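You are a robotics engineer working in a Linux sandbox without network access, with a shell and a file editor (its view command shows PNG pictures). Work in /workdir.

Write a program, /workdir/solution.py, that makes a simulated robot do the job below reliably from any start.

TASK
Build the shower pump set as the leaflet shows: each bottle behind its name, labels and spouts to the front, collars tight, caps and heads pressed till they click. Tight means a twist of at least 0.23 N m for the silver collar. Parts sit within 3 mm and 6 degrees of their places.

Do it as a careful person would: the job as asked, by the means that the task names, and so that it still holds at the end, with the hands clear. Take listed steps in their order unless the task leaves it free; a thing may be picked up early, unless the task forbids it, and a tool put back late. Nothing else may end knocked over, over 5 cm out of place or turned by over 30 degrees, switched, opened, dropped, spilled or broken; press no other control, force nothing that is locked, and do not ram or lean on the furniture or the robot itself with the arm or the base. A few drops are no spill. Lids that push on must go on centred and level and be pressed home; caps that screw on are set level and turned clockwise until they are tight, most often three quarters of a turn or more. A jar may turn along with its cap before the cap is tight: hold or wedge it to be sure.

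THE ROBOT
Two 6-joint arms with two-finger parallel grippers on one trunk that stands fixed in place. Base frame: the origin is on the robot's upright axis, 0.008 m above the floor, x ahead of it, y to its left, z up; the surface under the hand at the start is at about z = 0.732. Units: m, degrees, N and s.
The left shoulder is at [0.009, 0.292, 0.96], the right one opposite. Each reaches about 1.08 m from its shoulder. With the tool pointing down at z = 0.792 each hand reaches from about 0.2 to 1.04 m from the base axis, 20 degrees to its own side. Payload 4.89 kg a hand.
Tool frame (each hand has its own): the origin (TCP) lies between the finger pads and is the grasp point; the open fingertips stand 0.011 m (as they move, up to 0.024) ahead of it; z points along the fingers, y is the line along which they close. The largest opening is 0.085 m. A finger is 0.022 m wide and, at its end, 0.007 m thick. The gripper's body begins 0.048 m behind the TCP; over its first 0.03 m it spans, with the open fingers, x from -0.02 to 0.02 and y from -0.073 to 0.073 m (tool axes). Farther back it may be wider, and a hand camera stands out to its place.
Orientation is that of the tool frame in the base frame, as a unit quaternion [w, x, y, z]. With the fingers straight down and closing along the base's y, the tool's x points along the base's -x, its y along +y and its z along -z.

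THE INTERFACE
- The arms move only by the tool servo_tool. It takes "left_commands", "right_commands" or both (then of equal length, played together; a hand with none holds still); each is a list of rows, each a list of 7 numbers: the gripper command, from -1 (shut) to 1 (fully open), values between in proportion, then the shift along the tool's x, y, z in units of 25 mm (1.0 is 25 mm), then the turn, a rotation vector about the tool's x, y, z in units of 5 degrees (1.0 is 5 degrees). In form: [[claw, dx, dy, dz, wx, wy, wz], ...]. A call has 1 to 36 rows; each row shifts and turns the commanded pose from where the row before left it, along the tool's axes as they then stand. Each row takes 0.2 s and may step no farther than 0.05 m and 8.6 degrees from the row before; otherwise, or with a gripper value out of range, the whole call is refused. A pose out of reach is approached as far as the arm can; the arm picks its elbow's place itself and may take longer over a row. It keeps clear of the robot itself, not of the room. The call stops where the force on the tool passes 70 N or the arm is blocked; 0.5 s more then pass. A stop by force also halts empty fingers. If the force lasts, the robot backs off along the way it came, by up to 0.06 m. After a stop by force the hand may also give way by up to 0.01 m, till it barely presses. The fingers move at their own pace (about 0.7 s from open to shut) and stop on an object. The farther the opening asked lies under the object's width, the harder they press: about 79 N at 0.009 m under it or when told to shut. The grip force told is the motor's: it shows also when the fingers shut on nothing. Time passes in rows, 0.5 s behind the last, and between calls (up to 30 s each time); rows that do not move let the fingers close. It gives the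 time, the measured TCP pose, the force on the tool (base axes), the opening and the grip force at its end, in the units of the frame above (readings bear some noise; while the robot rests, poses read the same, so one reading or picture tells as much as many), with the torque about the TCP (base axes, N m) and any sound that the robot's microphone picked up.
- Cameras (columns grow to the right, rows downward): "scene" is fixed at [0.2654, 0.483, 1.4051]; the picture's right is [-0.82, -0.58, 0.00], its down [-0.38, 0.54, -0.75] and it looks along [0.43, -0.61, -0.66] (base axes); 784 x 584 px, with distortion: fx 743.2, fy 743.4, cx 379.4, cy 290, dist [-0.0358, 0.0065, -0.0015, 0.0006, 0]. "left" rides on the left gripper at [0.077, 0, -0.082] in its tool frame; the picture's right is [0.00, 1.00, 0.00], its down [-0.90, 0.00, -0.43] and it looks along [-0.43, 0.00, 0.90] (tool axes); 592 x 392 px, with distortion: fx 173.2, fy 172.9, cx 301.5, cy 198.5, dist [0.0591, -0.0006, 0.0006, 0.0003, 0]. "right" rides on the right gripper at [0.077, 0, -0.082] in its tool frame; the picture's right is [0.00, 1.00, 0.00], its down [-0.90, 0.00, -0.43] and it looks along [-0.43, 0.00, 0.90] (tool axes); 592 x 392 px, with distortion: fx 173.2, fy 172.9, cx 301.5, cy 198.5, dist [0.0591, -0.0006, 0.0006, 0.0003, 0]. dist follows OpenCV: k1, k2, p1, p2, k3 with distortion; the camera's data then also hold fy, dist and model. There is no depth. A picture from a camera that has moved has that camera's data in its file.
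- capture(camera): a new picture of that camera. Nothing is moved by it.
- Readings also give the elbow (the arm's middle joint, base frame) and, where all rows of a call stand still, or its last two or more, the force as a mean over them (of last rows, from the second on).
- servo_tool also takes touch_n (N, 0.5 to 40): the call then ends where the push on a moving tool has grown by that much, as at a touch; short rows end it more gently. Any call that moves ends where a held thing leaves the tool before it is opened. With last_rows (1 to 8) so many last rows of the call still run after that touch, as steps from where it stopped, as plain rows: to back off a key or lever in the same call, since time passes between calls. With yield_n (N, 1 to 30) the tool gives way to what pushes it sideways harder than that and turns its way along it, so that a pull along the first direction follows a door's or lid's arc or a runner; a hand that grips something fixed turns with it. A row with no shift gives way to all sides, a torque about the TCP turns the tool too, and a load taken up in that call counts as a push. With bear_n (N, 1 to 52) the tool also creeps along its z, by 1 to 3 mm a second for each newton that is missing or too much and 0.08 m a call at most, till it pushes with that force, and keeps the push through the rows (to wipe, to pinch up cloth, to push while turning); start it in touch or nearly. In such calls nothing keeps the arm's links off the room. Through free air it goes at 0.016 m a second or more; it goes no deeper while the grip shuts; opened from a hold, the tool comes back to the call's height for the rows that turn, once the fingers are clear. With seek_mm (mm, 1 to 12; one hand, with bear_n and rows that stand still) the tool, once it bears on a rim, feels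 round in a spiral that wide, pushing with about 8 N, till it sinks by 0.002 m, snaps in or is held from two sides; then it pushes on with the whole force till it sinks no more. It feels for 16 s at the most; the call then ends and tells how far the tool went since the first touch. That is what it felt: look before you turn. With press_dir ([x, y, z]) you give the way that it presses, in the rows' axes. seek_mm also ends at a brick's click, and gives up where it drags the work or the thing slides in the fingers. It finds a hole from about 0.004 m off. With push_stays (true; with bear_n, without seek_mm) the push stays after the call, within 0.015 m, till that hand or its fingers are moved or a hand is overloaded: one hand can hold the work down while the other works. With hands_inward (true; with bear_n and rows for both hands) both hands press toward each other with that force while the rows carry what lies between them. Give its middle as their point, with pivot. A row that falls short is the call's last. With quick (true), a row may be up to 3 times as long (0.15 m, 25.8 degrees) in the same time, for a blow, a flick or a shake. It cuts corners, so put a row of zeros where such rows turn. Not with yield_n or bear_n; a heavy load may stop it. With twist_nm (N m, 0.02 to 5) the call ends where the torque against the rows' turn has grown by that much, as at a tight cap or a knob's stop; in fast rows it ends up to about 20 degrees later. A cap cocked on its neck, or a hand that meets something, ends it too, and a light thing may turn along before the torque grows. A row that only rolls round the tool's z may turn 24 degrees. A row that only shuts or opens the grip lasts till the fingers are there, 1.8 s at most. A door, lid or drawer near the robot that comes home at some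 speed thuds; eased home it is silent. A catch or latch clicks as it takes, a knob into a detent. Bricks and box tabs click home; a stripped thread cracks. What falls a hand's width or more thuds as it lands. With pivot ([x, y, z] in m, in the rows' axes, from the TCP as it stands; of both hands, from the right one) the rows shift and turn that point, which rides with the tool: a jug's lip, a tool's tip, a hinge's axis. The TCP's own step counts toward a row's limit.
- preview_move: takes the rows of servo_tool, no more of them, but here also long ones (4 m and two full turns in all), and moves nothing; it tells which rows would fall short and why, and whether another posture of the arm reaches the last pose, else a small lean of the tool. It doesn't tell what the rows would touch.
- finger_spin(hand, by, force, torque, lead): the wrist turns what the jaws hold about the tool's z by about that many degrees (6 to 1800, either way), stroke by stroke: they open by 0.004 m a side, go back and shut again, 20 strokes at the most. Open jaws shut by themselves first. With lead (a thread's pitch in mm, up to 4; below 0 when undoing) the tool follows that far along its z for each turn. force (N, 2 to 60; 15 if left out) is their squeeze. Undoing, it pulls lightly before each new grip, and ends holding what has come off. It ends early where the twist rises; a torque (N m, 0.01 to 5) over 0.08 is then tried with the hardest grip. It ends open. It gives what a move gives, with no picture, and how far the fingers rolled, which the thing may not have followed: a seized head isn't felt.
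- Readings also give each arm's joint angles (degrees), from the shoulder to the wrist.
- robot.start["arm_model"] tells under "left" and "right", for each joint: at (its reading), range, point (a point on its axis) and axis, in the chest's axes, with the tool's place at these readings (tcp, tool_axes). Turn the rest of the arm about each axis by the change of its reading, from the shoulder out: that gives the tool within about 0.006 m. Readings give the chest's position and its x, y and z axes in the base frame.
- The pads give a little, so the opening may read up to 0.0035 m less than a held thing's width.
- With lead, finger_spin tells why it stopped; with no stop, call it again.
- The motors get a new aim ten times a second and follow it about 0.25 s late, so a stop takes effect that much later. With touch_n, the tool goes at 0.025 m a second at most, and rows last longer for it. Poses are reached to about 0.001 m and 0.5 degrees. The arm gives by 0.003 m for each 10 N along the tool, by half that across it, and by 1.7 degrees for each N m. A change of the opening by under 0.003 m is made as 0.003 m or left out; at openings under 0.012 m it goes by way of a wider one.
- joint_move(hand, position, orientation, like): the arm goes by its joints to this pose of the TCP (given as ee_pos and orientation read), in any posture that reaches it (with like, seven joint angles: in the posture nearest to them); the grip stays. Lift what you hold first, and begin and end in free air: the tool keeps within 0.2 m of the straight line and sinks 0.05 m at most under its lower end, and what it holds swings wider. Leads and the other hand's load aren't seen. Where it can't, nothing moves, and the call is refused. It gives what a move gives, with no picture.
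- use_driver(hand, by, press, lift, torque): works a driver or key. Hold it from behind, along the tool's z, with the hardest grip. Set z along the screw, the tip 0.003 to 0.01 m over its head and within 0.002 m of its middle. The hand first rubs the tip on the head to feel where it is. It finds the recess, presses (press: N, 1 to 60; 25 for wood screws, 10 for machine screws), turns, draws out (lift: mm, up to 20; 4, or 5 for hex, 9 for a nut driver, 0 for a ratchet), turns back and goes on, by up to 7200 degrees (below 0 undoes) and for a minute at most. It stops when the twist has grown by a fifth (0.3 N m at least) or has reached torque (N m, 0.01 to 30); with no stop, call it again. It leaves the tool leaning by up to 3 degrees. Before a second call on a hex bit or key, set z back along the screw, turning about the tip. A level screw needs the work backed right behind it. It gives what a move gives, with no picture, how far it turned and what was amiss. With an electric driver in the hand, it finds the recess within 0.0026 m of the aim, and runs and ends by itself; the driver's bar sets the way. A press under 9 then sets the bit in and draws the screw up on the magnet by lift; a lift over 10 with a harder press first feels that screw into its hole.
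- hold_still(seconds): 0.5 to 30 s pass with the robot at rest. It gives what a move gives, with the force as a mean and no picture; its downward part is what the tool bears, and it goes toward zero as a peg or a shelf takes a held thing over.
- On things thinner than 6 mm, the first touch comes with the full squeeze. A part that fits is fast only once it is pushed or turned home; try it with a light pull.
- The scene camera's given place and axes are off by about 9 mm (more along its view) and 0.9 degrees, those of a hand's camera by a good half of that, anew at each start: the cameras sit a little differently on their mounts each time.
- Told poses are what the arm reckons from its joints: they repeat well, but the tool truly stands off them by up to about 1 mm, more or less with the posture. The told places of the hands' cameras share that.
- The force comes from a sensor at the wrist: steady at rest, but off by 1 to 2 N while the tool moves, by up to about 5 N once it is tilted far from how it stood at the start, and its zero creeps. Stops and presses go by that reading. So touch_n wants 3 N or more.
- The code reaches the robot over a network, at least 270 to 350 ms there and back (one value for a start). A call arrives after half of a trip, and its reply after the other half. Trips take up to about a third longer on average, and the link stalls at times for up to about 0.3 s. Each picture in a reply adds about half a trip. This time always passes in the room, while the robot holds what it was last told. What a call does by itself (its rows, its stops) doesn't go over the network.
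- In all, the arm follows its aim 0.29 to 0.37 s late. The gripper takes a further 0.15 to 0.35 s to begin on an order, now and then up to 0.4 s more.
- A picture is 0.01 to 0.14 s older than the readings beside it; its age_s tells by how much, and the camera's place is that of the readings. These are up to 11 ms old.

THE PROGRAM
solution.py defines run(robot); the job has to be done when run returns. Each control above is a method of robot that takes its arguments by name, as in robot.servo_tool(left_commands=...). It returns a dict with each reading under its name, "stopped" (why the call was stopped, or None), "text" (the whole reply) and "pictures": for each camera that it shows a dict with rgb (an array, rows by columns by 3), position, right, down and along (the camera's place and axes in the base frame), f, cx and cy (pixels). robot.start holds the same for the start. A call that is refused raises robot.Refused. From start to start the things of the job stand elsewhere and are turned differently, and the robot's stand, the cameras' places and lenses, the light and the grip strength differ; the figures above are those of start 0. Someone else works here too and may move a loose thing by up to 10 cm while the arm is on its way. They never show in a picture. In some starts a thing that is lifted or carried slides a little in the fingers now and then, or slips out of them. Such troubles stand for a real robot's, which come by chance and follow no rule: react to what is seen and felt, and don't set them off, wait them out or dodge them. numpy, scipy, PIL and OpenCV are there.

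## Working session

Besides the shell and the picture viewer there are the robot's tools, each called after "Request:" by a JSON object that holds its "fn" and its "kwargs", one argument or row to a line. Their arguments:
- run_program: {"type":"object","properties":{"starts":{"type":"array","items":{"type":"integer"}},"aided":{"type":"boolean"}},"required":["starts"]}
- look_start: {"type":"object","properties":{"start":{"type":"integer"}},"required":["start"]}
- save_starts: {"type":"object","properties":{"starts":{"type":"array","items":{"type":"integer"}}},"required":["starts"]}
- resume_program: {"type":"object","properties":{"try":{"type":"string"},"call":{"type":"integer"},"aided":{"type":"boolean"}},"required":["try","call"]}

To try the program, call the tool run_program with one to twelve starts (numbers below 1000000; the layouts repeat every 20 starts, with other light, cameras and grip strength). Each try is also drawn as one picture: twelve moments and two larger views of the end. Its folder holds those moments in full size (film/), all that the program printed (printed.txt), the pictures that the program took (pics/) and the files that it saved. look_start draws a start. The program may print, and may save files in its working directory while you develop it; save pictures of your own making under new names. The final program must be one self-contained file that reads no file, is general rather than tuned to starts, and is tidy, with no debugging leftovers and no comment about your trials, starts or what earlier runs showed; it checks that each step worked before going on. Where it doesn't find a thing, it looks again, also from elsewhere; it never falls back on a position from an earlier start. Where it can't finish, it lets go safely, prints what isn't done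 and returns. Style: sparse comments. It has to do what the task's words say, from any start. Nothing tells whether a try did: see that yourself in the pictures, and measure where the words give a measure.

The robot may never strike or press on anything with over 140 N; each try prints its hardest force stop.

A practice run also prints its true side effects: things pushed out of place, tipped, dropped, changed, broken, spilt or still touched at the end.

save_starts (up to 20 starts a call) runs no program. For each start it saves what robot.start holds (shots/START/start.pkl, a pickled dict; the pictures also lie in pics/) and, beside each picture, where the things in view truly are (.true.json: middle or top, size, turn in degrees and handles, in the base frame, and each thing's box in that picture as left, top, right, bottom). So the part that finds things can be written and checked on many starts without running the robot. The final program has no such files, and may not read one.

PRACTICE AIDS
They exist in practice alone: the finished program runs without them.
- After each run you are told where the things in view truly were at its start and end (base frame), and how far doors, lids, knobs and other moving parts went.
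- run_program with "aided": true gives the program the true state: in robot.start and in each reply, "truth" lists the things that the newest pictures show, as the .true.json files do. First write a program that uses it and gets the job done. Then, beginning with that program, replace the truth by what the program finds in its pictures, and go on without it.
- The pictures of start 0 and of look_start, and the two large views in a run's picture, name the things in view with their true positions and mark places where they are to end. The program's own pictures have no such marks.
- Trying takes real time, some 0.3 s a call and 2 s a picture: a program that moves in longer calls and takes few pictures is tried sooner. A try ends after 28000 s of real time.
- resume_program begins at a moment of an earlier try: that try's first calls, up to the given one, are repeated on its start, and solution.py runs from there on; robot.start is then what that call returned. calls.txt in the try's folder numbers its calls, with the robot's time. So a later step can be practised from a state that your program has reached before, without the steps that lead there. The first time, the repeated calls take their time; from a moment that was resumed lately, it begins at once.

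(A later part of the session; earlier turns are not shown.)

```bash
cd /workdir && cat src/c_arm.py src/d_plan.py
```

```text
# Moving

DOWN = np.diag([-1.0, 1.0, -1.0])
BALL = lathe((55, 0), (45, -32), (22, -52))[::2] * MM
REST = np.array([0.38, 0.62, 1.08])
WIDE = 0.085
SINK = 8 * MM  # the most in one row, so that a force stop comes in time
GIVE = 0.3 * MM  # for each newton


class Trouble(Exception):
    """A step failed in a way that another attempt may put right."""
    patience = 4


class Mishap(Trouble):
    """Something slipped or was moved."""
    patience = 20


def upright(position, yaw):
    return Pose(position, turn(yaw) @ DOWN)


def tool_yaw(tool):
    return heading(tool.R[:, 1]) - 90


class Arm:
    def __init__(self, robot, name, readings):
        self.robot, self.name, self.side, self.readings = robot, name, SIDES[name], readings
        self.base = np.add(readings['chest position'], readings['arm_model'][name]['point'][0])
        self.opening, self.mount, self.load = WIDE, np.zeros(6), []

    def read(self, key):
        return np.array(self.readings[f'{self.name}_{key}'])

    @property
    def pose(self):
        return Pose(self.read('ee_pos'), Rotation.from_quat(np.roll(self.read('orientation'), -1)).as_matrix())

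    def look(self):
        picture = self.robot.capture(camera=self.name)['pictures'][self.name]
        return View(picture, self.mount, self.pose, self.read('finger_gap'))

    def wrist(self, tool):
        """The wrist's first joint as seen from the arm's base, the link that follows it, and the way the arm points."""
        centre = tool.p - 0.242 * tool.R[:, 2] - self.base
        azimuth = np.arctan2(centre[1], centre[0]) + self.side * np.arcsin(min(0.1333 / np.hypot(*centre[:2]), 1))
        outward = np.array([np.cos(azimuth), np.sin(azimuth), 0])
        link = 0.0997 * unit(tool.R[:, 2] @ outward * UP - tool.R[2, 2] * outward)
        return centre - link, link, outward

    def bulk(self, tool):
        """Points on the wrist's housings."""
        joint, link, outward = self.wrist(tool)
        centres = np.r_[[joint + link], np.linspace(joint, joint @ outward * outward + joint[2] * UP, 3)]
        return (self.base + centres[:, None] + BALL).reshape(-1, 3)

    def posture(self, tool):
        """How much higher the tool could go (below 0 if out of reach), the arm's heading and the wrist's roll."""
        joint, link, outward = self.wrist(tool)
        highest = np.sqrt(max(0.8 ** 2 - (joint @ outward) ** 2, 0))
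        headroom = highest - joint[2] if max(-joint[2], 0) < highest and joint @ outward > 0.15 else -1.0
        return headroom, heading(outward), heading(-link @ tool.R)

    def strain(self, tool, rise):
        """The cost of working at a pose that is left by rising that far."""
        (headroom, _, roll), (joint, _, outward) = self.posture(tool), self.wrist(tool)
        by_other_arm = np.linalg.norm((self.base + joint - REST * (1, -self.side, 1))[:2]) < 0.3
        if headroom < rise or abs(roll) > 160 or tool.tilt < 120 or by_other_arm:
            return np.inf
        return 30 * max(rise + 0.12 - headroom, 0) + 100 * max(0.26 - joint @ outward, 0)

    def line(self, start, end, fractions):
        """Poses between two others, turning the way that doesn't wind the wrist past its stop."""
        ends = []
        for tool in (start, end):
            _, azimuth, roll = self.posture(tool)
            lean = unit(np.cross(tool.R[:, 2], UP)) * np.arccos(np.clip(-tool.R[2, 2], -1, 1))
            yaw = tool_yaw(Pose(R=Rotation.from_rotvec(-lean).as_matrix() @ tool.R))
            ends.append(np.r_[tool.p, lean, azimuth + roll + wrap(yaw - azimuth - roll)])
        between = ends[0] + np.outer(fractions, ends[1] - ends[0])
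        return [Pose(v[:3], Rotation.from_rotvec(v[3:6]).as_matrix() @ turn(v[6]) @ DOWN) for v in between]

    def span(self, start, end):
        """The least number of rows from one pose to another."""
        first = start.inverse() @ self.line(start, end, [0.1])[0]
        return 10 * max(np.linalg.norm(first.p) / 0.045, Rotation.from_matrix(first.R).magnitude() / np.radians(7.5))

    def leg(self, start, end, pace=1.0):
        """Poses a row apart that ease away from the start and in to the end."""
        rows = np.arange(np.ceil(self.span(start, end) / pace + 1)) + 0.5
        speed = np.minimum(np.minimum(rows, rows[::-1]), 1.5)
        return self.line(start, end, speed.cumsum() / speed.sum())

    def row(self, shift=(0, 0, 0), degrees=(0, 0, 0)):
        return np.r_[np.clip(2 * self.opening / WIDE - 1, -1, 1), np.divide(shift, 0.025), np.divide(degrees, 5)].tolist()

    def rows(self, path):
        poses = [self.pose]
        for pose in path:
            count = int(max(self.span(poses[-1], pose) / 1.08, (poses[-1].p[2] - pose.p[2]) / SINK)) + 1
            poses += self.line(poses[-1], pose, np.arange(1, count + 1) / count)
        steps = [a.inverse() @ b for a, b in zip(poses, poses[1:])]
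        return [self.row(step.p, Rotation.from_matrix(step.R).as_rotvec(degrees=True)) for step in steps]

    def servo(self, rows, **limits):
        """Plays the rows; returns whether one of the limits ended them."""
        for first in range(0, len(rows), 36):
            before = self.pose
            reply = self.robot.servo_tool(**{f'{self.name}_commands': rows[first:first + 36]}, **limits)
            self.readings.update(reply)
            self.readings['sounds'].append(reply.get('heard'))
            stopped = reply['stopped'] or ''
            if self.load:
                place(self.load, self.pose @ before.inverse() @ self.load[0].pose)
            if 'left the tool' in stopped and self.load:
                self.load[0].lost, self.load = True, []
                raise Mishap('the part slipped out')
            if 'out of reach' in reply['text'] or 'passed its limit' in stopped or 'left the tool' in stopped or stopped and not limits:
                raise Trouble(stopped or 'a pose was out of reach')
            if stopped:
                return True
        return False

    def go(self, pose, pace=0.6):
        self.servo(self.rows(self.leg(self.pose, pose, pace)))

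    def feel(self, pose, step=2.5 * MM, force=5):
        """Moves slowly to a pose; returns whether a touch ended the move."""
        count = int(np.linalg.norm(pose.p - self.pose.p) / step) + 1
        return self.servo(self.rows(self.line(self.pose, pose, np.arange(1, count + 1) / count)), touch_n=force)

    def grip(self, opening):
        self.opening = max(opening, 0)
        self.servo([self.row()])

    def align(self, goal, point):
        """Brings a point of the tool over its place at the goal, in shrinking steps because of the joints' play."""
        for gain in (0.8, 0.5, 0.35):
            here = self.pose.to_world(point)
            error, twist = (goal.to_world(point) - here)[:2], wrap(tool_yaw(goal) - tool_yaw(self.pose))
            if np.linalg.norm(error) < 0.4 * MM and abs(twist) < 0.3:
                break
            self.servo(self.rows([Pose(here + [*(gain * error), -MM], turn(gain * twist)) @ self.pose.shifted(-here)]))


# Planning

Grip = collections.namedtuple('Grip', 'width z squeeze yaws y play', defaults=(range(0, 360, 15), 0, 10))
GRIPS = {
    'stand': Grip(7.2, 25, 10, (0, 180), 5.5),
    'tray': Grip(41.6, 8, 3, (0, 180)),
    'grate': Grip(13.6, 9, 5),
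    'bottle': Grip(23.8, 106, 5),
    'plate': Grip(46, 2, 6, (0, 180)),
    'cap': Grip(18.6, 4.5, 9),
    'pump': Grip(14, 9, 4),
    'collar': Grip(31.6, 5, 6),
    'head': Grip(21.6, 4, 9, (70, 80, 90, 100, 110, 250, 260, 270, 280, 290)),
}
# The first grip on a fallen part serves to right it, the others to fetch it out of a tight place.
ACROSS, ALONG = (0,), (90,)
FALLEN_GRIPS = {
    'grate': [Grip(5, 4.5, 5, ACROSS, 6, 22)],
    'bottle': [Grip(47.4, 70, 5, ACROSS, 0, 12), Grip(47.4, 25, 5, ACROSS), Grip(23.8, 114, 7, ACROSS)],
    'cap': [Grip(18.6, 12.5, 6, ACROSS, 0, 14), Grip(18.6, 2, 6, ACROSS), Grip(20.5, 10.2, 6, ALONG)],
    'pump': [Grip(14, 20, 7, ACROSS, 0, 16), Grip(12, -15, 7, ACROSS), Grip(5.4, -55, 4, ACROSS), Grip(5.4, -98, 4, ACROSS)],
    'collar': [Grip(31.6, 10.5, 6, ACROSS, 0, 14), Grip(31.6, 0, 6, ACROSS), Grip(31.6, 15, 6, ACROSS), Grip(15.6, 7.8, 6, ALONG)],
    'head': [Grip(56.6, 16, 5, ACROSS, -17.5, 12), Grip(20.8, 10, 6, ALONG), Grip(6.5, 16.3, 5, ALONG, -32)],
}
HEADWAY = 20 * MM


def grip_on(thing):
    return FALLEN_GRIPS[thing.kind][thing.grip] if thing.fallen else GRIPS[thing.kind]


def width(thing):
    return grip_on(thing).width * MM * thing.scale


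def gape(thing):
    return width(thing) + grip_on(thing).play * MM


def fallen_grasps(thing):
    """Grasps that lean towards the side that a quarter turn will bring to the top, or any way if it is only moved."""
    grip, (_, spout, top) = grip_on(thing), thing.pose.R.T
    pinch, floor = thing.to_world(np.array([0, grip.y, grip.z]) * MM), thing.corners[:, 2].min()
    behind = Pose(-fingertip(width(thing)) * UP)
    if thing.kind == 'grate':
        return [(0, Pose(thing.pose.to_local(pinch) + x * X, turn(90, X) @ turn(yaw)) @ behind)
                for x in (-0.025, 0.025) for yaw in (0, 180)]
    ways = [heading(top)] if thing.pose.tilt < 135 else heading(spout) + np.arange(90, 450, 180 if thing.kind == 'head' else 45)
    found = []
    for way, lean, yaw in itertools.product(np.add(ways, grip.yaws), (-30, 0, 35, 55), (0, 180)):
        tips = pinch - turn(way) @ X * lean * MM / 9
        tips[2] = max(floor + 2 * MM, pinch[2] - 9 * MM) + 11 * MM * np.sin(np.radians(abs(lean)))
        tool = Pose(tips, turn(way) @ turn(lean, Y) @ turn(yaw) @ DOWN) @ behind
        found.append((abs(lean) / 30, thing.pose.inverse() @ tool))
    return found


def rolled(thing, grasp):
    """How a fallen thing is turned once the hand has swung over to lean the other way; None if the grasp can't do that."""
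    back = -(thing.pose @ grasp).R[:, 2]
    if thing.kind == 'grate' or back[2] < 0.85:
        angle = 66 if thing.kind == 'grate' else thing.pose.tilt if thing.pose.tilt < 135 else 90
        return turn(angle, unit(np.cross(back, UP))) @ thing.pose.R
    return None


def grasps(thing):
    """Tool poses in the thing's frame, each with the cost of its lean."""
    grip = GRIPS[thing.kind]
    for yaw, lean in itertools.product(grip.yaws, [0] if thing.kind == 'collar' else range(-40, 41, 10)):
        corner = 8 * np.cos(np.radians(lean)) + 11 * np.sin(np.radians(abs(lean)))
        pad = Pose(np.array([0, grip.y * thing.scale, grip.z * thing.scale + corner]) * MM,
                   turn(yaw) @ DOWN @ turn(lean, Y))
        yield abs(lean / 10) ** 1.4, pad @ Pose((8 * MM - fingertip(width(thing))) * UP)


def hand_points(gap):
    """Points on the fingers and on the rest of the hand."""
    clouds = []
    for k, box in enumerate(hand_boxes(gap).reshape(-1, 3, 2)):
        spacing = (4 if k < 2 else 8 if k < 11 else 16) * MM
        grid = np.array(list(itertools.product(*(np.linspace(a, b, int((b - a) / spacing) + 2) for a, b in box))))
        grid = grid[np.isclose(grid[:, :, None], box).any((1, 2))]
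        clouds.append(np.r_[grid, grid * [1, -1, 1]])
    return np.vstack(clouds[:2]), np.vstack(clouds[2:])


def cloud(things):
    return np.vstack([np.zeros((0, 3))] + [thing.to_world(thing.shape.points) for thing in things])


class Clutter:
    """A height map of things on the table, widened by each of several margins."""
    STEP, ORIGIN, SIZE = 2 * MM, np.array([0.1, -0.9]), (650, 900)
    MARGINS, COSTS = (1, 2, 3, 5, 9), np.array([np.inf, 12, 4, 2, 0.7])

    def __init__(self, things, table):
        heights = np.full(self.SIZE, table, np.float32)
        for thing in things:
            for piece in thing.shape.pieces:
                hull = ConvexHull(thing.to_world(piece))
                (i0, j0), (i1, j1) = self.cells(hull.min_bound), self.cells(hull.max_bound)
                xy = self.ORIGIN + np.dstack(np.mgrid[i0:i1 + 1, j0:j1 + 1]) * self.STEP
                rim, roof = ConvexHull(hull.points[:, :2]).equations, hull.equations[hull.equations[:, 2] > 0.2]
                inside = (xy @ rim[:, :2].T + rim[:, 2]).max(2) < 0
                top = (-(xy @ roof[:, :2].T + roof[:, 3]) / roof[:, 2]).min(2)
                heights[i0:i1 + 1, j0:j1 + 1] = np.maximum(heights[i0:i1 + 1, j0:j1 + 1], top * inside)
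        discs = [cv2.getStructuringElement(cv2.MORPH_ELLIPSE, (2 * margin + 1,) * 2) for margin in self.MARGINS]
        self.maps = np.array([cv2.dilate(heights, disc) for disc in discs])

    def cells(self, points):
        return np.clip(np.round((points[..., :2] - self.ORIGIN) / self.STEP), 0, np.subtract(self.SIZE, 1)).astype(int)

    def depths(self, points):
        """For each margin, how far the points have to rise to be clear."""
        i, j = self.cells(points).T
        return (self.maps[:, i, j] - points[:, 2]).max(1)

    def rise(self, points):
        return max(self.depths(points)[-1] + HEADWAY, 0)

    def crowding(self, points):
        return self.COSTS[self.depths(points) > 0].sum()


def cheapest(options, extra):
    """Of (cost, option) pairs, the option whose cost plus its extra cost is least, or None if none can be done."""
    best, choice = np.inf, None
    for cost, option in sorted(options, key=lambda pair: pair[0]):
        if cost >= best:
            break
        cost += extra(option)
        if cost < best:
            best, choice = cost, option
    return choice


def route(arm, end, clutter, cruise, pace):
    """A path that rises, crosses over the clutter no lower than `cruise` where reach allows, and sinks to the end."""
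    start = arm.pose
    points = np.vstack([*hand_points(max(arm.opening, arm.read('finger_gap'))), start.to_local(cloud(arm.load))])

    @functools.cache
    def crossing(via):
        path = [start] + (arm.leg(start, via, pace) + arm.leg(via, end, pace) if via else arm.leg(start, end, pace))
        floor, ceiling = [], []
        for pose in path:
            away = min(np.linalg.norm((pose.p - other.p)[:2]) + 0.05 * np.linalg.norm(pose.R - other.R) for other in (start, end))
            floor.append(pose.p[2] + HEADWAY + clutter.depths(np.r_[pose.to_world(points), arm.bulk(pose)])[min(int(away / 0.012) + 1, 4)])
            ceiling.append(pose.p[2] + arm.posture(pose)[0] + HEADWAY / 2)
        pinch = max(*np.subtract(floor, ceiling), 0) / 2
        floor = ndimage.maximum_filter1d([start.p[2], *np.maximum(floor, cruise), end.p[2]], 3)[1:-1]
        arch = np.minimum(np.maximum.accumulate(floor), np.maximum.accumulate(floor[::-1])[::-1])
        path = [Pose([*pose.p[:2], min(z, top + pinch)], pose.R) for pose, z, top in zip(path, arch, ceiling)]
        return 200 * (arch.max() - max(cruise, start.p[2], end.p[2])) / pace ** 3 + 5000 * pinch if pinch < 0.75 * HEADWAY else np.inf, path

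    shifts = [0 * UP] + [turn(yaw)[:, 0] * 0.12 for yaw in range(0, 360, 45)]
    vias = [Pose(p + shift, R) for p in np.linspace(start.p, end.p, 3) for shift in shifts for R in (start.R, end.R)]
    options = [(arm.span(start, end), False)] + [(arm.span(start, via) + arm.span(via, end) + 5, via) for via in vias]
    via = cheapest(options, lambda via: crossing(via)[0])
    if via is None:
        raise Trouble('there is no clear way')
    path = crossing(via)[1]
    return arm.leg(start, path[0], 0.7 * pace) + path + path[-1:] + arm.leg(path[-1], end, 0.7 * pace)


def propped(thing, table):
    return thing.corners[:, 2].min() > table + 2.5 * MM or thing.pose.tilt > 3 and not thing.fallen


def free_spots(thing, others, edge, arms):
    """Poses on the table for a thing, each with a cost for being far from the arms and close to other things."""
    near = [other.to_world(other.shape.points[::2]) for other in others]
    points, firsts = np.vstack(near), np.cumsum([0] + [len(n) for n in near[:-1]])
    wanted = np.array([0.12 if other.fallen else dict(head=0.085, cap=0.06, collar=0.06).get(other.kind, 0.05) for other in others])
    outline = thing.shape.corners * thing.scale
    if thing.fallen:
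        outline = circle(np.ptp(outline, axis=0).max() / 2, 0)
    is_stand = thing.kind == 'stand'
    wanted += 0.04 * (not is_stand)
    tall = thing.shape.pieces[1] * thing.scale if is_stand else outline
    work = np.array([(x, ROW_Y, 0) for x in SLOT_X]) * MM * thing.scale * is_stand

    def gaps(pose, box):
        local = pose.to_local(points)[:, :2]
        return np.minimum.reduceat(np.linalg.norm(local - np.clip(local, box.min(0)[:2], box.max(0)[:2]), axis=1), firsts)

    def awkwardness(pose):
        far = sum(np.maximum(np.linalg.norm((pose.to_world(work) - arm.base)[:, :2], axis=1) - 0.82, 0).sum() for arm in arms)
        return 150 * far + 20 * (np.maximum(1 - gaps(pose, tall) / wanted, 0) ** 2).sum()

    spots = [(awkwardness(thing.pose), thing.pose)] if is_stand and not propped(thing, edge.p[2]) else []
    step, side, yaws = (0.015, 0.25, range(-90, 91, 15)) if np.ptp(outline[:, 0]) > 0.1 and not thing.fallen else (0.06, 0.45, [0])
    for x, y, yaw in itertools.product(np.arange(0.44, 0.78, step), np.arange(-side, side, step), yaws):
        pose = Pose([x, y, edge.p[2]], turn(thing.pose.yaw + yaw))
        inset, room = edge.to_local(pose.to_world(outline))[:, 1].min(), gaps(pose, outline)
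        if inset > 0.02 and room.min() > 0.015:
            effort = 2 + 10 * np.linalg.norm(pose.p - thing.pose.p) + abs(yaw) / 15 + 30 * max(0.15 - inset, 0)
            spots.append((effort + awkwardness(pose) + 200 * np.maximum(0.04 - room, 0).sum(), pose))
    return sorted(spots, key=lambda spot: spot[0])[:40]
```

```bash
cd /workdir && cat src/a_shapes.py; cat dev/touch.py dev/offs.py dev/lg.sh; cat dev/debug.py
```

```text
"""Builds the shower pump set: finds the parts with the hand cameras and fits them in the leaflet's order."""
import collections
import contextlib
import copy
import functools
import itertools

import cv2
import numpy as np
from scipy import fft, ndimage
from scipy.spatial import ConvexHull
from scipy.spatial.transform import Rotation

MM = 0.001
X, Y, UP = np.eye(3)
SIDES = {'left': 1, 'right': -1}
QUARTERS = range(0, 360, 90)


def turn(degrees, axis=UP):
    return Rotation.from_rotvec(np.radians(degrees) * np.asarray(axis, float)).as_matrix()


def unit(v):
    return v / np.maximum(np.linalg.norm(v, axis=-1, keepdims=True), 1e-12)


def wrap(degrees):
    return (degrees + 180) % 360 - 180


def heading(v):
    return np.degrees(np.arctan2(v[1], v[0]))


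def ranked(entries):
    return sorted(entries, key=lambda entry: -entry[0])


class Pose:
    def __init__(self, p=(0, 0, 0), R=np.eye(3)):
        self.p, self.R = np.array(p, float), R

    def __matmul__(self, other):
        return Pose(self.p + self.R @ other.p, self.R @ other.R)

    def inverse(self):
        return Pose(-self.p @ self.R, self.R.T)

    def to_world(self, points):
        return points @ self.R.T + self.p

    def to_local(self, points):
        return (points - self.p) @ self.R

    def shifted(self, by):
        return Pose(self.p + by, self.R)

    def raised(self, by):
        return self.shifted(by * UP)

    def nudged(self, twist):
        return self @ Pose(twist[:3], Rotation.from_rotvec(twist[3:]).as_matrix())

    @property
    def yaw(self):
        return heading(self.R[:, 0])

    @property
    def tilt(self):
        return np.degrees(np.arccos(np.clip(self.R[2, 2], -1, 1)))


# Shapes, in mm for a set of nominal size. The front of every part is its -y side.

def oblong(half_x, half_y, z, corner=0.0, x=0.0, y=0.0):
    n = 6 if corner else 1
    angle = (np.arange(4 * n) + 0.5) * np.pi / (2 * n)
    way = np.c_[np.cos(angle), np.sin(angle)]
    flat = np.sign(way) * [half_x - corner, half_y - corner] + way * corner / np.cos(angle[0]) + [x, y]
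    return np.c_[flat, np.full(4 * n, z)]


def circle(radius, z, x=0.0, y=0.0):
    return oblong(radius, radius, z, radius, x, y)


def block(half_x, half_y, bottom, top, **place):
    return np.r_[oblong(half_x, half_y, bottom, **place), oblong(half_x, half_y, top, **place)]


def lathe(*profile, **place):
    return np.vstack([circle(radius, z, **place) for radius, z in profile])


def front_patch(half_x, bottom, top, y, x=0.0):
    return oblong(half_x, (top - bottom) / 2, y, x=x, y=(top + bottom) / 2)[:, [0, 2, 1]]


class Shape:
    """Convex pieces and outlines drawn on their faces, sampled as edge points."""

    def __init__(self, pieces, outlines=(), spacing=2.5):
        self.pieces = [piece * MM for piece in pieces]
        self.corners = np.vstack(self.pieces)
        self.planes, edges = [], []
        for piece in self.pieces:
            hull = ConvexHull(piece)
            self.planes.append(np.unique(hull.equations.round(6), axis=0))
            normals = hull.equations[:, :3]
            for face, k in np.ndindex(hull.neighbors.shape):
                other = hull.neighbors[face, k]
                bend = normals[face] @ normals[other]
                if face < other and bend < 0.9999:
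                    edges.append((*piece[np.delete(hull.simplices[face], k)], normals[face], normals[other], bend < 0.6))
        for line in outlines:
            normal = unit(np.cross(line[1] - line[0], line[2] - line[1]))
            edges += [(a * MM, b * MM, normal, normal, True) for a, b in zip(line, np.roll(line, -1, axis=0))]
        rows = []
        for a, b, left, right, sharp in edges:
            length = np.linalg.norm(b - a)
            n = max(1, round(length / (spacing * MM)))
            rows += [(*a + (b - a) * (i + 0.5) / n, *(b - a) / n, *left, *right, sharp) for i in range(n)]
        rows = np.array(rows)
        self.points, self.steps, self.left, self.right = np.hsplit(rows[:, :12], 4)
        self.sharp = rows[:, 12] > 0
        self.middle = (self.corners.min(0) + self.corners.max(0)) / 2
        self.core = self.middle + (self.points[::5] - self.middle) * 0.85


SLOT_X, POST_X, RACK_X = (-62, 0, 62), (-110, 110), (-45, 0, 45)
ROW_Y, RECESS_Y, RACK_TOP = 34, -36, 125.5
LABEL, ABOVE_LABEL = front_patch(18, 29, 82, -23.8), front_patch(16, 86, 96, -23.8)
NAME_TAGS = [front_patch(27, 3, 12, -66.1, x) for x in SLOT_X]
SHAPES = {
    'stand': Shape([block(125, 34, 0, 18, y=-32), block(125, 32, 0, 36, y=ROW_Y)]
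                   + [lathe((5.8, 36), (5.8, 113.5), x=x, y=ROW_Y) for x in POST_X]
                   + [lathe((3.5, 113.5), (3.5, 134), x=x, y=ROW_Y) for x in POST_X],
                   [oblong(25, 25, 36, x=x, y=ROW_Y) for x in SLOT_X], 4),
    'tray': Shape([block(94.8, 20.9, 0, 16.3, corner=4)], [oblong(92.3, 18.4, 16.3, 2)], 4),
    'grate': Shape([block(90.6, 16.4, 2, 7), lathe((6.8, 7), (6.8, 23.5))],
                   [oblong(3.2, 11.6, 7, x=14.47 * (k - 5.5)) for k in range(12)], 4),
    'bottle': Shape([np.r_[block(23.7, 23.7, 0, 97, corner=6.7), oblong(22, 22, 99, 5)], lathe((11.7, 99), (11.7, 123.5))],
                    [circle(9.4, 123.5), LABEL], 4),
    'plate': Shape([block(125, 23, 0, 10)], [circle(13.3, 10, x) for x in SLOT_X] + [circle(4.4, 10, x) for x in POST_X], 4),
    'cap': Shape([lathe((9.3, 0), (9.3, 16), (8, 18.5), (3.5, 20.5))], [circle(3.6, 0)[::-1]]),
    'pump': Shape([lathe((11.5, 0), (11.5, 2.7)), lathe((7, 2.7), (7, 28)), lathe((3.6, 28), (3.6, 38)),
                   lathe((6, -28), (6, 0)), lathe((2.7, -109), (2.7, -28))]),
    'collar': Shape([lathe((15.8, 0), (15.6, 15.6))], [circle(7.4, 15.6), circle(12.7, 0)[::-1]]),
    'head': Shape([lathe((10.8, 0), (10.8, 18), (8.8, 20)),
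                   np.r_[block(3.8, 18, 14.5, 18.2, y=-27.8), block(2.8, 18, 13.5, 19.2, y=-27)]], [circle(3.7, 0)[::-1]]),
    'rack': Shape([block(75, 20, 118, RACK_TOP), block(75, 39, 0, 10)] + [block(4, 20, 10, 118, x=x) for x in (-71, 71)], spacing=5),
    'leaflet': Shape([np.r_[block(195, 85, 0, 5, y=85), block(195, 10, 0, 255, y=155)]], spacing=20),
    'edge': Shape([block(195, 0.3, 0, 1)], spacing=4),
}
SYMMETRY = dict(stand=360, head=360, tray=180, grate=180, plate=180, rack=180, edge=180, bottle=90, cap=0, pump=0, collar=0)
# The heights at which a part that has fallen may lie, and its ways of lying.
LEDGES = (0, 10, 21, 36, 124)
RESTS = {
    'grate': [turn(123, X)],
    'bottle': [turn(90, X)],
    'cap': [turn(88, X), turn(180, X)],
    'pump': [turn(85.5, X), turn(100, X)],
    'collar': [turn(90, X), turn(180, X)],
    'head': [turn(9, X) @ turn(90, Y), turn(9, X) @ turn(-90, Y), turn(180, Y)],
}


class Thing:
    def __init__(self, kind, pose, scale):
        self.kind, self.shape, self.pose, self.scale = kind, SHAPES[kind], pose, scale
        self.colour, self.patches = None, collections.defaultdict(list)
        self.lost, self.fallen, self.grip, self.misses = False, False, 0, []

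    def to_world(self, points):
        return self.pose.to_world(np.asarray(points) * self.scale)

    def to_local(self, points):
        return self.pose.to_local(points) / self.scale

    @property
    def corners(self):
        return self.to_world(self.shape.corners)

    @property
    def middle(self):
        return self.to_world(self.shape.middle)

    @property
    def shows_turn(self):
        return self.fallen or SYMMETRY[self.kind] > 0

    def resting(self, position, R, z):
        """The pose in which its middle is over a position and its lowest point at a height."""
        middle, low = R @ self.shape.middle * self.scale, (self.shape.corners @ R[2]).min() * self.scale
        return Pose([*(position - middle)[:2], z - low], R)

    def edges(self, eye):
        """Points on the contours and creases that face the eye, and the steps between them."""
        shape = self.shape
        sight = self.to_local(eye) - shape.points
        left, right = (sight * shape.left).sum(1) > 0, (sight * shape.right).sum(1) > 0
        shown = np.where(shape.sharp, left | right, left ^ right)
        return self.to_world(shape.points[shown]), shape.steps[shown] @ self.pose.R.T * self.scale

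    def contains(self, points):
        local = self.to_local(points)
        return np.any([(local @ planes[:, :3].T + planes[:, 3]).max(1) < 0 for planes in self.shape.planes], axis=0)

    def share_in(self, other):
        return np.linalg.norm(self.pose.p - other.pose.p) < 0.3 and other.contains(self.to_world(self.shape.core)).mean()

    def overlaps(self, other):
        return self.share_in(other) > 0.25 if self.lost else self.share_in(other) + other.share_in(self) > 0

    def hides(self, points, eye, margin):
        start, end = self.to_local(points), self.to_local(eye)
        hidden = np.zeros(len(points), bool)
        way = unit(start - end)
        for piece, planes in zip(self.shape.pieces, self.shape.planes):
            middle = piece.mean(0) - end
            radius = np.linalg.norm(np.ptp(piece, axis=0)) * 0.6 + margin
            near = np.flatnonzero(middle @ middle - (way @ middle) ** 2 < radius ** 2)
            if len(near):
                a = start[near] @ planes[:, :3].T + planes[:, 3] - margin
                b = planes[:, :3] @ end + planes[:, 3] - margin
                cut = a / (a - b + 1e-12)
                enter, leave = np.where(a > b, cut, 0).max(1), np.where(a > b, 1, cut).min(1)
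                hidden[near] |= np.maximum(enter, 0) < np.minimum(leave, 1)
        return hidden


def place(group, pose):
    """Moves a group of things as one, so that the first has this pose."""
    change = pose @ group[0].pose.inverse()
    for thing in group:
        thing.pose = change @ thing.pose
        thing.pose.R = Rotation.from_matrix(thing.pose.R).as_matrix()
import glob,re,sys
for d in sorted(glob.glob(f'runs/{sys.argv[1]}*')):
    L=open(d+'/log.txt').read(); table,scale=map(float,re.search(r'table (\S+) scale (\S+)',L).groups()); out=[]
    for b in L.split('== install')[1:]:
        k=b.split()[1]
        if k not in sys.argv[2:] or '\n insert' not in b: continue
        a,c=b.split('\n insert ',1); z0=float(re.findall(r'grip n1.*?-> \S+ \S+ (\S+)',a)[-1]); c=c.split('\n release')[0].split('TROUBLE')[0]
        out.append(k[:2]+' '+' '.join(f"{float(z)-z0-dict(tray=14,grate=18,bottle=14)[k]*scale:.1f}" for z in re.findall(r'feel n.*?-> \S+ \S+ (\S+).*stopped',c)))
    print(d[-3:],scale,' | '.join(out))
import glob,re,sys,collections,numpy as np
O=collections.defaultdict(list); Z=collections.defaultdict(list)
for d in sorted(sum((glob.glob(f'runs/{p}*') for p in sys.argv[1:]),[])):
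    L=open(d+'/log.txt').read()
    for k,x,y,a in re.findall(r'OFF (\w+) (\S+) (\S+) \S+ (\S+)',L): O[k].append(np.hypot(float(x),float(y)))
    for b in L.split('== install')[1:]:
        Z[b.split()[1]]+=[float(z) for z in re.findall(r'sight stand \S+ d \S+ \S+ (\S+)',b)]
for k in O: print(k,len(O[k]),np.round(np.percentile(O[k],[50,90]),1),np.sort(O[k])[-6:].round(1),'sight dz',np.round(np.percentile(Z[k],[2,50,98]),1))
#!/bin/bash
# lg.sh RUN FROM TO : log lines between two call numbers
awk -v a=$2 -v b=$3 '{ if (match($0,/[#@][0-9]+/)) n=substr($0,RSTART+1,RLENGTH-1)+0; if (n>=a && n<=b && NF) print }' /workdir/runs/$1/log.txt | grep -v "${4:-sightings}" | sed 's/stopped in row \([0-9]*\) ([a-z]* hand): the /STOP\1 /; s/force on the tool changed.*/touch/; s/touch_n=5 //; s/^ *//' | cut -c1-150


# ---- practice harness ----
import pickle, sys, time, base64, traceback
LOG = open('log.txt', 'w'); FITS = []; VIEWS = []; STATES = {}; TRUTH = {}; EXTRA = []; STATE = None; HOOK = None
def log(*a): print(*a, file=LOG, flush=True)
def mm(v): return ' '.join(f'{x*1e3:.1f}' for x in v)
def snap(t): return (t.kind, t.pose.p.copy(), t.pose.R.copy(), t.scale)
SERVO = "servo"
class Done(Exception): pass
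class Spy:
    def __init__(s, r): s.r, s.start, s.Refused, s.n = r, r.start, r.Refused, 0
    def capture(s, **k):
        s.n += 1; r = s.r.capture(**k); TRUTH[s.n] = r.get('truth'); return r
    def __getattr__(s, name):
        def call(**k):
            r = getattr(s.r, name)(**k); s.n += 1
            h = 'left' if 'left_commands' in k else 'right'; q = r[h + '_orientation']; rows = k.get(h + '_commands', [[0]])
            R = Rotation.from_quat(np.roll(q, -1)).as_matrix()
            log(f"   #{s.n} t{r['t']:.0f} {h[0]} {next(n for k in (2, 3, 4) if (n := sys._getframe(k).f_code.co_name) != SERVO)} n{len(rows)} g{(rows[-1][0]+1)*42.5:.0f}", *[f'{a}={b}' for a, b in k.items() if 'comm' not in a], '->', mm(r[h + '_ee_pos']),
                f'y{wrap(tool_yaw(Pose(R=R))):.1f}', 'F', *r[h + '_contact_force'], 'T', r[h + '_ft_torque'][2], f"gap {r[h+'_finger_gap']*1e3:.1f}/{r[h+'_finger_force']:.0f}", (r['stopped'] or '')[:70], r.get('heard') or '')
            if 'out of reach' in r['text']: log('TEXT', r['text'][:600].replace('\n', ' '))
            return r
        return call
_look = Arm.look
def look(s):
    v = _look(s); v.n = s.robot.n
    VIEWS.append(dict(n=v.n, hand=s.name, tool=(v.tool.p, v.tool.R), gap=float(v.gap), told=(v.told.p, v.told.R), focal=v.focal, centre=v.centre, dist=v.dist, mount=s.mount, png=cv2.imencode('.png', v.rgb)[1]))
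    return v
Arm.look = look
_fit = fit
def fit(group, views, others, slack, frame=None):
    shown, pose = _fit(group, views, others, slack, frame); who = sys._getframe(1).f_code.co_name
    if len(views) < 3:
        FITS.append(dict(who=who, n=[v.n for v in views], group=[snap(t) for t in group], others=[snap(t) for t in others if t not in group], slack=slack, frame=frame and (frame.p, frame.R), shown=shown, pose=(pose.p, pose.R)))
        f = frame or group[0].pose; ch = pose @ group[0].pose.inverse(); T = turn(tool_yaw(views[-1].tool))
        if who != 'sightings' or shown > .3: log(f'  fit{len(FITS)-1} @{views[-1].n} {who} {group[0].kind} {shown:.2f} d', mm((ch.to_world(f.p) - f.p) @ T), 'r', mm(Rotation.from_matrix(ch.R).as_rotvec(degrees=True) @ T / 1e3))
    return shown, pose
def traced(name):
    f = getattr(Job, name)
    def g(s, *a):
        if name == 'install':
            STATES[s.robot.n] = pickle.dumps(dict(things=[snap(t) + (dict(t.patches, colour=t.colour),) for t in s.things], built=[s.things.index(t) for t in s.built], steps=s.steps, thread=s.thread, table=s.table, scale=s.scale, edge=(s.edge.p, s.edge.R),
                homes={s.things.index(t): (p.p, p.R) for t, p in s.homes.items()}, mounts=[m.mount for m in s.arms], opening=[m.opening for m in s.arms]))
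        log(('\n== ' if name == 'install' else ' ') + name, f'@{s.robot.n}', *[x.name if isinstance(x, Arm) else f'{x.kind} {mm(x.pose.p)} y{x.pose.yaw:.0f} t{x.pose.tilt:.0f}' if isinstance(x, Thing) else f'[{mm(x.p)} y{x.yaw:.0f} t{x.tilt:.0f}]' if isinstance(x, Pose) else x for x in a if not isinstance(x, (View, list))])
        try: r = f(s, *a)
        except Trouble as e:
            if name in ('install', 'survey'): log('TROUBLE', a, e); print(f'@{s.robot.n}', a, end=' ')
            raise
        if name == 'inspect':
            o = (s.stand.pose @ a[2]).inverse() @ a[1].pose; log('  OFF', a[1].kind, mm(a[2].R @ o.p), f'{o.yaw:.1f}')
        if name == 'survey': log(f'table {s.table:.4f} scale {s.scale:.3f}', *[f'\n  {t.kind} {mm(t.pose.p)} {t.pose.yaw:.0f}' for t in s.things])
        return r
    setattr(Job, name, g)
for _n in 'survey install pick insert release tighten press inspect relocate set_down right locate review straighten read_label'.split():
    if hasattr(Job, _n): traced(_n)
_init = Job.__init__
def init(s, robot):
    _init(s, robot)
    if STATE:
        d = pickle.loads(base64.b64decode(STATE))
        for k, p, R, c, col in d['things']: s.things.append(Thing(k, Pose(p, R), c)); s.things[-1].colour = col.pop('colour'); s.things[-1].patches.update(col)
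        s.first_sight = [], []; s.has_room = d['steps'][0] not in (('tray', 0), ('grate', 0), ('bottle', 0)); s.thread = d.get('thread', 1000)
        for t in s.things: t.fallen = t.pose.tilt > 30
        s.built = [s.things[i] for i in d['built']]; s.stand = s.built[0]; s.steps, s.table, s.scale, s.edge = d['steps'], d['table'], d['scale'], Pose(*d['edge'])
        s.homes = {s.things[i]: Pose(*p) for i, p in d['homes'].items()}
        for a, m, o in zip(s.arms, d['mounts'], d['opening']): a.mount[:] = m; a.opening = o
    if HOOK: HOOK(s)
Job.__init__ = init
_run = run
def run(robot):
    t0 = time.process_time()
    try: _run(Spy(robot))
    except Done: pass
    except Exception: log(traceback.format_exc()); raise
    finally:
        pickle.dump(dict(fits=FITS, views=VIEWS, states=STATES, truth=TRUTH, extra=EXTRA), open('dbg.pkl', 'wb')); log(f'cpu {time.process_time()-t0:.0f}')
```

```bash
cd /workdir && python dev/touch.py 026 tray; python dev/touch.py 027 tray; python dev/touch.py 022 tray; dev/lg.sh 027_start127 14 75 | head -120
```

```text
112 0.958 tr -0.0
113 0.939 tr -0.0
114 0.934 tr 0.0
115 1.043 tr 0.7
116 1.02 tr 0.1
117 0.956 tr 0.2
118 0.985 tr 4.2 2.2
119 0.924 tr 0.1
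120 1.012 tr 4.8 0.1
121 0.983 tr 0.4
122 1.045 tr  | tr -0.1
123 1.046 tr  | tr  | tr -3.2 -5.9
124 1.065 tr 0.1 | tr -14.7
125 0.974 tr -0.1
126 1.036 tr 0.1
127 0.958 tr 4.2 4.1 4.7 4.6 4.2 2.4 4.5 4.5 4.3 4.6 4.4 4.5 | tr -0.1
128 0.958 tr 4.5 0.1
129 0.936 tr 9.2 9.4 9.9 12.3 9.9 9.9 9.7 9.6 9.9 9.8 9.4 11.0 | tr -0.0
130 0.985 tr -0.2
131 1.001 tr -0.0
132 0.959 tr 5.4 5.4 4.0 0.2
133 0.939 tr 0.3
134 0.934 tr 0.0 | tr -13.3 -13.2 -11.5 -8.7 -13.6 | tr -8.4 -8.3 -13.2
135 1.045 tr 4.7 4.5 4.6 0.4
t44 1.064 tr 8.6 4.1 3.6 8.0 3.5 8.5 5.8 5.9 8.1 | tr 0.0
t45 0.973 tr 0.3
t46 1.037 tr -0.2
t49 0.938 tr 8.5 8.2 8.4 8.1 8.0 8.3 7.8 5.5 7.9 | tr 4.4 4.4 4.5 4.3 2.2 4.2 4.2 4.3 4.0 | tr 4.4
t50 0.986 tr 9.6 9.3 9.2 9.6 4.6 9.1 7.0 9.0 9.2 | tr -0.0
t51 1.001 tr 0.5
t52 0.958 tr -0.2
t53 0.94 tr 0.2
t54 0.935 tr 0.4
t55 1.045 tr 4.7 4.7 6.3 3.7
t56 1.021 tr 0.6
t57 0.957 tr 6.6 0.2
#16 t22 l tour n7 g85 -> 519.9 20.7 1020.5 y-80.0 F 0.7 1.1 -1.2 T 0.0 gap 85.1/0  
table 0.7392 scale 0.958 
leaflet 1016.0 2.0 739.0 -94 
stand 849.3 -65.0 739.2 -165 
plate 543.9 159.2 739.2 127 
grate 550.3 -83.5 739.2 121 
tray 663.6 -62.5 739.2 85 
rack 834.9 -371.7 739.2 84 
bottle 931.4 247.4 739.2 59 
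bottle 892.6 126.0 739.2 19 
bottle 811.0 83.0 739.2 48 
head 702.6 -255.0 739.2 -95 
head 678.9 -303.1 739.2 -64 
head 703.4 -203.0 739.2 -76 
collar 720.6 86.2 739.2 -1 
collar 711.4 154.4 739.2 -2 
collar 753.4 254.8 739.2 0 
cap 737.0 -465.7 739.2 0 
cap 849.1 193.1 739.2 -2 
pump 830.9 -414.8 859.4 84 
pump 835.2 -372.0 859.4 84 
pump 839.7 -329.1 859.4 84
== install @18 tray 0
pick @18 right tray 663.6 -62.5 739.2 y85 t0 [0.0 0.0 29.9 y180 t180]
#19 t58 l park n21 g85 -> 380.7 620.1 1079.2 y0.1 F -0.1 0.8 0.0 T 0.02 gap 85.1/0  
#20 t67 r travel n36 g50 -> 647.1 -100.6 909.9 y66.9 F 0.3 -0.6 0.3 T 0.01 gap 50.3/0  
#21 t69 r travel n5 g50 -> 662.8 -61.5 909.6 y84.9 F -0.2 -0.5 0.2 T 0.0 gap 50.3/0  
fit0 @22 track tray 0.68 d 0.5 -0.4 0.0 r 0.0 0.0 0.1
#23 t75 r go n20 g50 -> 664.6 -61.8 795.5 y84.9 F 0.6 -0.3 0.7 T 0.01 gap 50.3/0  
#24 t77 r feel n6 g50 -> 663.6 -62.5 769.3 y84.9 F -0.3 -0.2 0.6 T 0.01 gap 50.3/0  
fit1 @25 track tray 0.80 d 0.3 0.1 0.0 r 0.0 0.0 -0.1
#26 t79 r grip n1 g37 -> 663.6 -62.4 769.4 y84.9 F -0.3 -0.5 1.4 T -0.02 gap 40.3/18  
insert @26 right tray 663.7 -61.7 739.2 y85 t0 [0.0 -34.5 13.4 y180 t0]
#27 t85 r travel n22 g37 -> 839.7 -32.4 823.7 y14.7 F -0.8 -0.5 -0.2 T 0.01 gap 40.3/17  
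fit2 @28 track stand 0.80 d 0.8 -0.4 0.0 r 0.0 0.0 -0.1
fit3 @28 held_at tray 0.66 d 0.6 -0.1 -0.0 r -0.1 0.1 0.1
fit4 @28 held_at tray 0.66 d 0.6 -0.1 -0.0 r -0.1 0.1 0.1
fit5 @28 held_at tray 0.66 d 0.7 -0.1 -0.0 r -0.1 0.1 0.1
fit6 @28 sight stand 0.92 d 0.2 0.7 1.0 r -0.2 0.2 -0.0
#29 t87 r go n2 g37 -> 840.8 -31.2 816.1 y14.7 F 0.4 -0.1 0.4 T 0.03 gap 40.3/18  
#30 t89 r feel n4 g37 -> 840.1 -31.3 798.3 y14.7 F 0.3 -0.2 0.4 T 0.02 gap 40.3/18  
fit7 @31 held_at tray 0.65 d -0.4 -1.0 0.4 r -0.1 -0.0 -0.8
fit8 @31 held_at tray 0.64 d -0.3 -1.0 0.6 r -0.1 0.0 -0.8
fit9 @31 held_at tray 0.62 d -0.7 -0.6 2.5 r -0.1 -2.5 -0.4
fit10 @31 sight stand 0.90 d 0.1 -0.2 0.8 r -0.2 0.1 0.0
#32 t91 r go n2 g37 -> 839.9 -30.3 797.5 y15.2 F 0.3 0.0 0.4 T 0.01 gap 40.3/18  
#33 t92 r align n1 g37 -> 839.9 -30.4 796.0 y15.6 F 0.3 -0.3 -0.1 T 0.02 gap 40.3/18  
#34 t94 r feel n8 g37 -> 840.2 -30.3 787.0 y15.6 F 0.5 0.5 -0.3 T 0.0 gap 40.3/18 STOP7 touch
#35 t96 r go n2 g37 -> 840.2 -30.4 797.5 y15.6 F 0.1 -0.4 -0.5 T 0.0 gap 40.3/18  
fit11 @36 held_at tray 0.63 d 0.3 0.6 0.1 r 0.1 -1.2 -0.3
fit12 @36 held_at tray 0.63 d 0.3 0.6 0.1 r 0.1 -1.1 -0.3
fit13 @36 held_at tray 0.63 d 0.2 0.6 -0.1 r 0.1 -1.4 -0.3
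fit14 @36 sight stand 0.90 d 0.1 0.7 1.0 r -0.2 0.1 0.0
#37 t98 r go n2 g37 -> 839.7 -31.4 797.6 y15.6 F 0.4 -0.5 -0.5 T 0.0 gap 40.3/18  
#38 t100 r feel n8 g37 -> 839.4 -31.7 786.9 y15.6 F 0.2 -0.1 0.2 T -0.01 gap 40.3/17 STOP7 touch
#39 t101 r go n2 g37 -> 839.5 -31.6 797.3 y15.6 F 0.2 -0.2 -0.5 T 0.0 gap 40.3/18  
fit15 @40 held_at tray 0.62 d -0.2 -0.1 -0.0 r -0.1 1.3 0.2
fit16 @40 held_at tray 0.62 d -0.2 -0.1 -0.2 r -0.0 1.1 0.1
fit17 @40 held_at tray 0.62 d -0.1 -0.1 -0.0 r -0.1 1.3 0.2
fit18 @40 sight stand 0.90 d 0.0 -0.2 0.6 r -0.2 0.1 0.0
#41 t103 r go n2 g37 -> 840.7 -29.4 797.8 y15.6 F 0.1 -0.1 0.1 T -0.02 gap 40.3/18  
#42 t106 r feel n8 g37 -> 840.7 -29.5 787.5 y15.6 F 0.0 0.1 0.8 T 0.02 gap 40.3/18 STOP7 touch
#43 t107 r go n2 g37 -> 839.6 -29.7 797.2 y15.6 F -0.1 -0.1 -0.5 T -0.01 gap 40.3/18  
fit19 @44 held_at tray 0.64 d -0.0 0.1 0.1 r 0.0 -0.6 -0.2
fit20 @44 held_at tray 0.64 d -0.0 0.1 0.2 r 0.0 -0.5 -0.2
fit21 @44 held_at tray 0.64 d -0.1 0.1 -0.0 r -0.0 -0.7 -0.3
fit22 @44 sight stand 0.90 d -0.0 0.2 0.9 r -0.3 0.1 -0.0
#45 t109 r go n2 g37 -> 841.6 -31.5 797.1 y16.1 F -0.2 -0.2 0.0 T -0.01 gap 40.3/18  
#46 t110 r align n1 g37 -> 840.5 -31.4 795.8 y15.6 F 0.3 0.0 0.1 T 0.0 gap 40.3/17  
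#47 t112 r align n1 g37 -> 841.3 -31.4 794.8 y15.6 F -0.2 -0.2 0.7 T 0.0 gap 40.3/18  
#48 t114 r feel n7 g37 -> 841.5 -31.1 787.4 y15.6 F -0.1 -0.4 1.5 T 0.01 gap 40.3/18 STOP6 touch
#49 t115 r go n2 g37 -> 840.7 -31.2 797.0 y16.0 F -0.2 -0.3 -0.2 T -0.02 gap 40.3/17  
fit23 @50 held_at tray 0.65 d 0.0 -0.4 0.1 r -0.1 0.3 0.4
fit24 @50 held_at tray 0.65 d 0.0 -0.4 0.1 r -0.1 0.3 0.4
fit25 @50 held_at tray 0.65 d 0.0 -0.4 0.1 r -0.1 0.3 0.4
fit26 @50 sight stand 0.90 d 0.0 -0.1 0.6 r -0.3 0.1 0.0
#51 t117 r go n2 g37 -> 840.5 -30.4 796.8 y15.6 F 0.0 -0.4 -0.4 T -0.01 gap 40.3/18  
#52 t119 r feel n8 g37 -> 840.1 -30.3 787.0 y15.6 F 0.1 0.0 0.4 T -0.01 gap 40.3/18 STOP7 touch
#53 t121 r go n2 g37 -> 840.0 -30.3 797.4 y15.1 F 0.2 -0.2 -0.9 T -0.02 gap 40.3/18  
fit27 @54 held_at tray 0.64 d -0.0 0.1 0.1 r -0.0 -0.6 -0.2
fit28 @54 held_at tray 0.64 d -0.0 0.1 0.1 r -0.0 -0.6 -0.2
fit29 @54 held_at tray 0.65 d -0.1 0.1 -0.1 r -0.0 -0.7 -0.2
fit30 @54 sight stand 0.90 d 0.1 0.1 1.0 r -0.3 0.1 0.0
#55 t123 r go n2 g37 -> 842.0 -30.1 797.3 y15.9 F 0.2 -0.2 -0.7 T -0.01 gap 40.3/17  
#56 t124 r align n1 g37 -> 841.5 -29.0 795.8 y15.9 F -0.3 -0.6 -0.6 T 0.0 gap 40.3/18  
#57 t125 r align n1 g37 -> 841.6 -28.8 794.7 y15.4 F -0.4 -0.4 -0.3 T 0.01 gap 40.3/17  
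#58 t126 r align n1 g37 -> 841.8 -30.2 793.5 y15.4 F -0.4 -0.3 0.0 T 0.01 gap 40.3/18  
#59 t129 r feel n7 g37 -> 842.5 -30.2 785.2 y15.3 F -0.2 -0.7 1.8 T -0.01 gap 40.3/18 STOP7 touch
#60 t130 r go n2 g37 -> 841.0 -28.9 796.8 y15.9 F -0.3 0.1 -0.3 T -0.02 gap 40.3/18  
fit31 @61 held_at tray 0.62 d -0.1 0.1 -0.2 r -0.0 -1.2 -0.0
fit32 @61 held_at tray 0.61 d -0.2 0.1 -0.5 r -0.0 -1.4 -0.1
fit33 @61 held_at tray 0.61 d -0.4 0.1 -0.8 r -0.0 -1.7 -0.1
fit34 @61 sight stand 0.90 d 0.0 0.2 0.7 r -0.2 0.1 0.0
#62 t132 r go n2 g37 -> 840.3 -32.1 796.8 y15.9 F -0.1 0.0 -0.3 T -0.01 gap 40.3/17  
#63 t134 r feel n8 g37 -> 840.4 -31.8 787.3 y15.9 F -0.2 -0.4 1.1 T 0.02 gap 40.3/18 STOP7 touch
#64 t136 r go n2 g37 -> 840.5 -32.0 797.1 y15.9 F 0.0 -0.2 -0.5 T 0.0 gap 40.3/18  
fit35 @65 held_at tray 0.63 d 0.1 0.1 0.1 r 0.0 0.0 0.0
fit36 @65 held_at tray 0.63 d 0.1 0.1 0.1 r 0.0 0.1 0.0
fit37 @65 held_at tray 0.63 d 0.1 0.1 0.1 r 0.0 0.1 0.0
fit38 @65 sight stand 0.90 d -0.1 0.1 0.9 r -0.2 0.1 0.0
#66 t138 r align n1 g37 -> 839.8 -29.5 795.7 y15.8 F 0.1 -0.3 -0.1 T 0.01 gap 40.3/18  
#67 t139 r align n1 g37 -> 840.0 -29.5 794.6 y15.9 F -0.1 -0.3 0.2 T 0.02 gap 40.3/17  
#68 t140 r align n1 g37 -> 840.0 -29.5 794.6 y15.9 F 0.2 -0.6 -0.1 T 0.01 gap 40.3/18  
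#69 t142 r feel n7 g37 -> 840.0 -29.6 787.3 y15.3 F -0.2 -0.7 1.2 T 0.01 gap 40.3/18 STOP6 touch
#70 t144 r go n2 g37 -> 839.6 -28.3 797.0 y15.8 F 0.1 -0.4 -0.6 T -0.01 gap 40.3/18  
fit39 @71 held_at tray 0.62 d -0.1 0.1 -0.1 r 0.0 -0.3 -0.0
fit40 @71 held_at tray 0.62 d -0.2 0.1 -0.3 r 0.0 -0.4 -0.1
fit41 @71 held_at tray 0.63 d -0.3 0.1 -0.4 r 0.0 -0.5 -0.1
fit42 @71 sight stand 0.90 d 0.2 0.1 0.9 r -0.2 0.1 -0.1
#72 t145 r align n1 g37 -> 840.2 -30.0 795.7 y15.8 F 0.4 -0.4 -0.3 T 0.0 gap 40.3/18  
#73 t147 r align n1 g37 -> 841.1 -29.9 794.5 y15.8 F 0.0 0.4 -0.1 T 0.01 gap 40.3/18  
#74 t148 r align n1 g37 -> 841.2 -29.9 793.4 y15.8 F 0.0 0.2 -0.1 T 0.0 gap 40.3/17  
#75 t150 r feel n7 g37 -> 841.3 -29.9 787.1 y15.8 F 0.3 -0.3 1.3 T 0.01 gap 40.3/18 STOP7 touch
```

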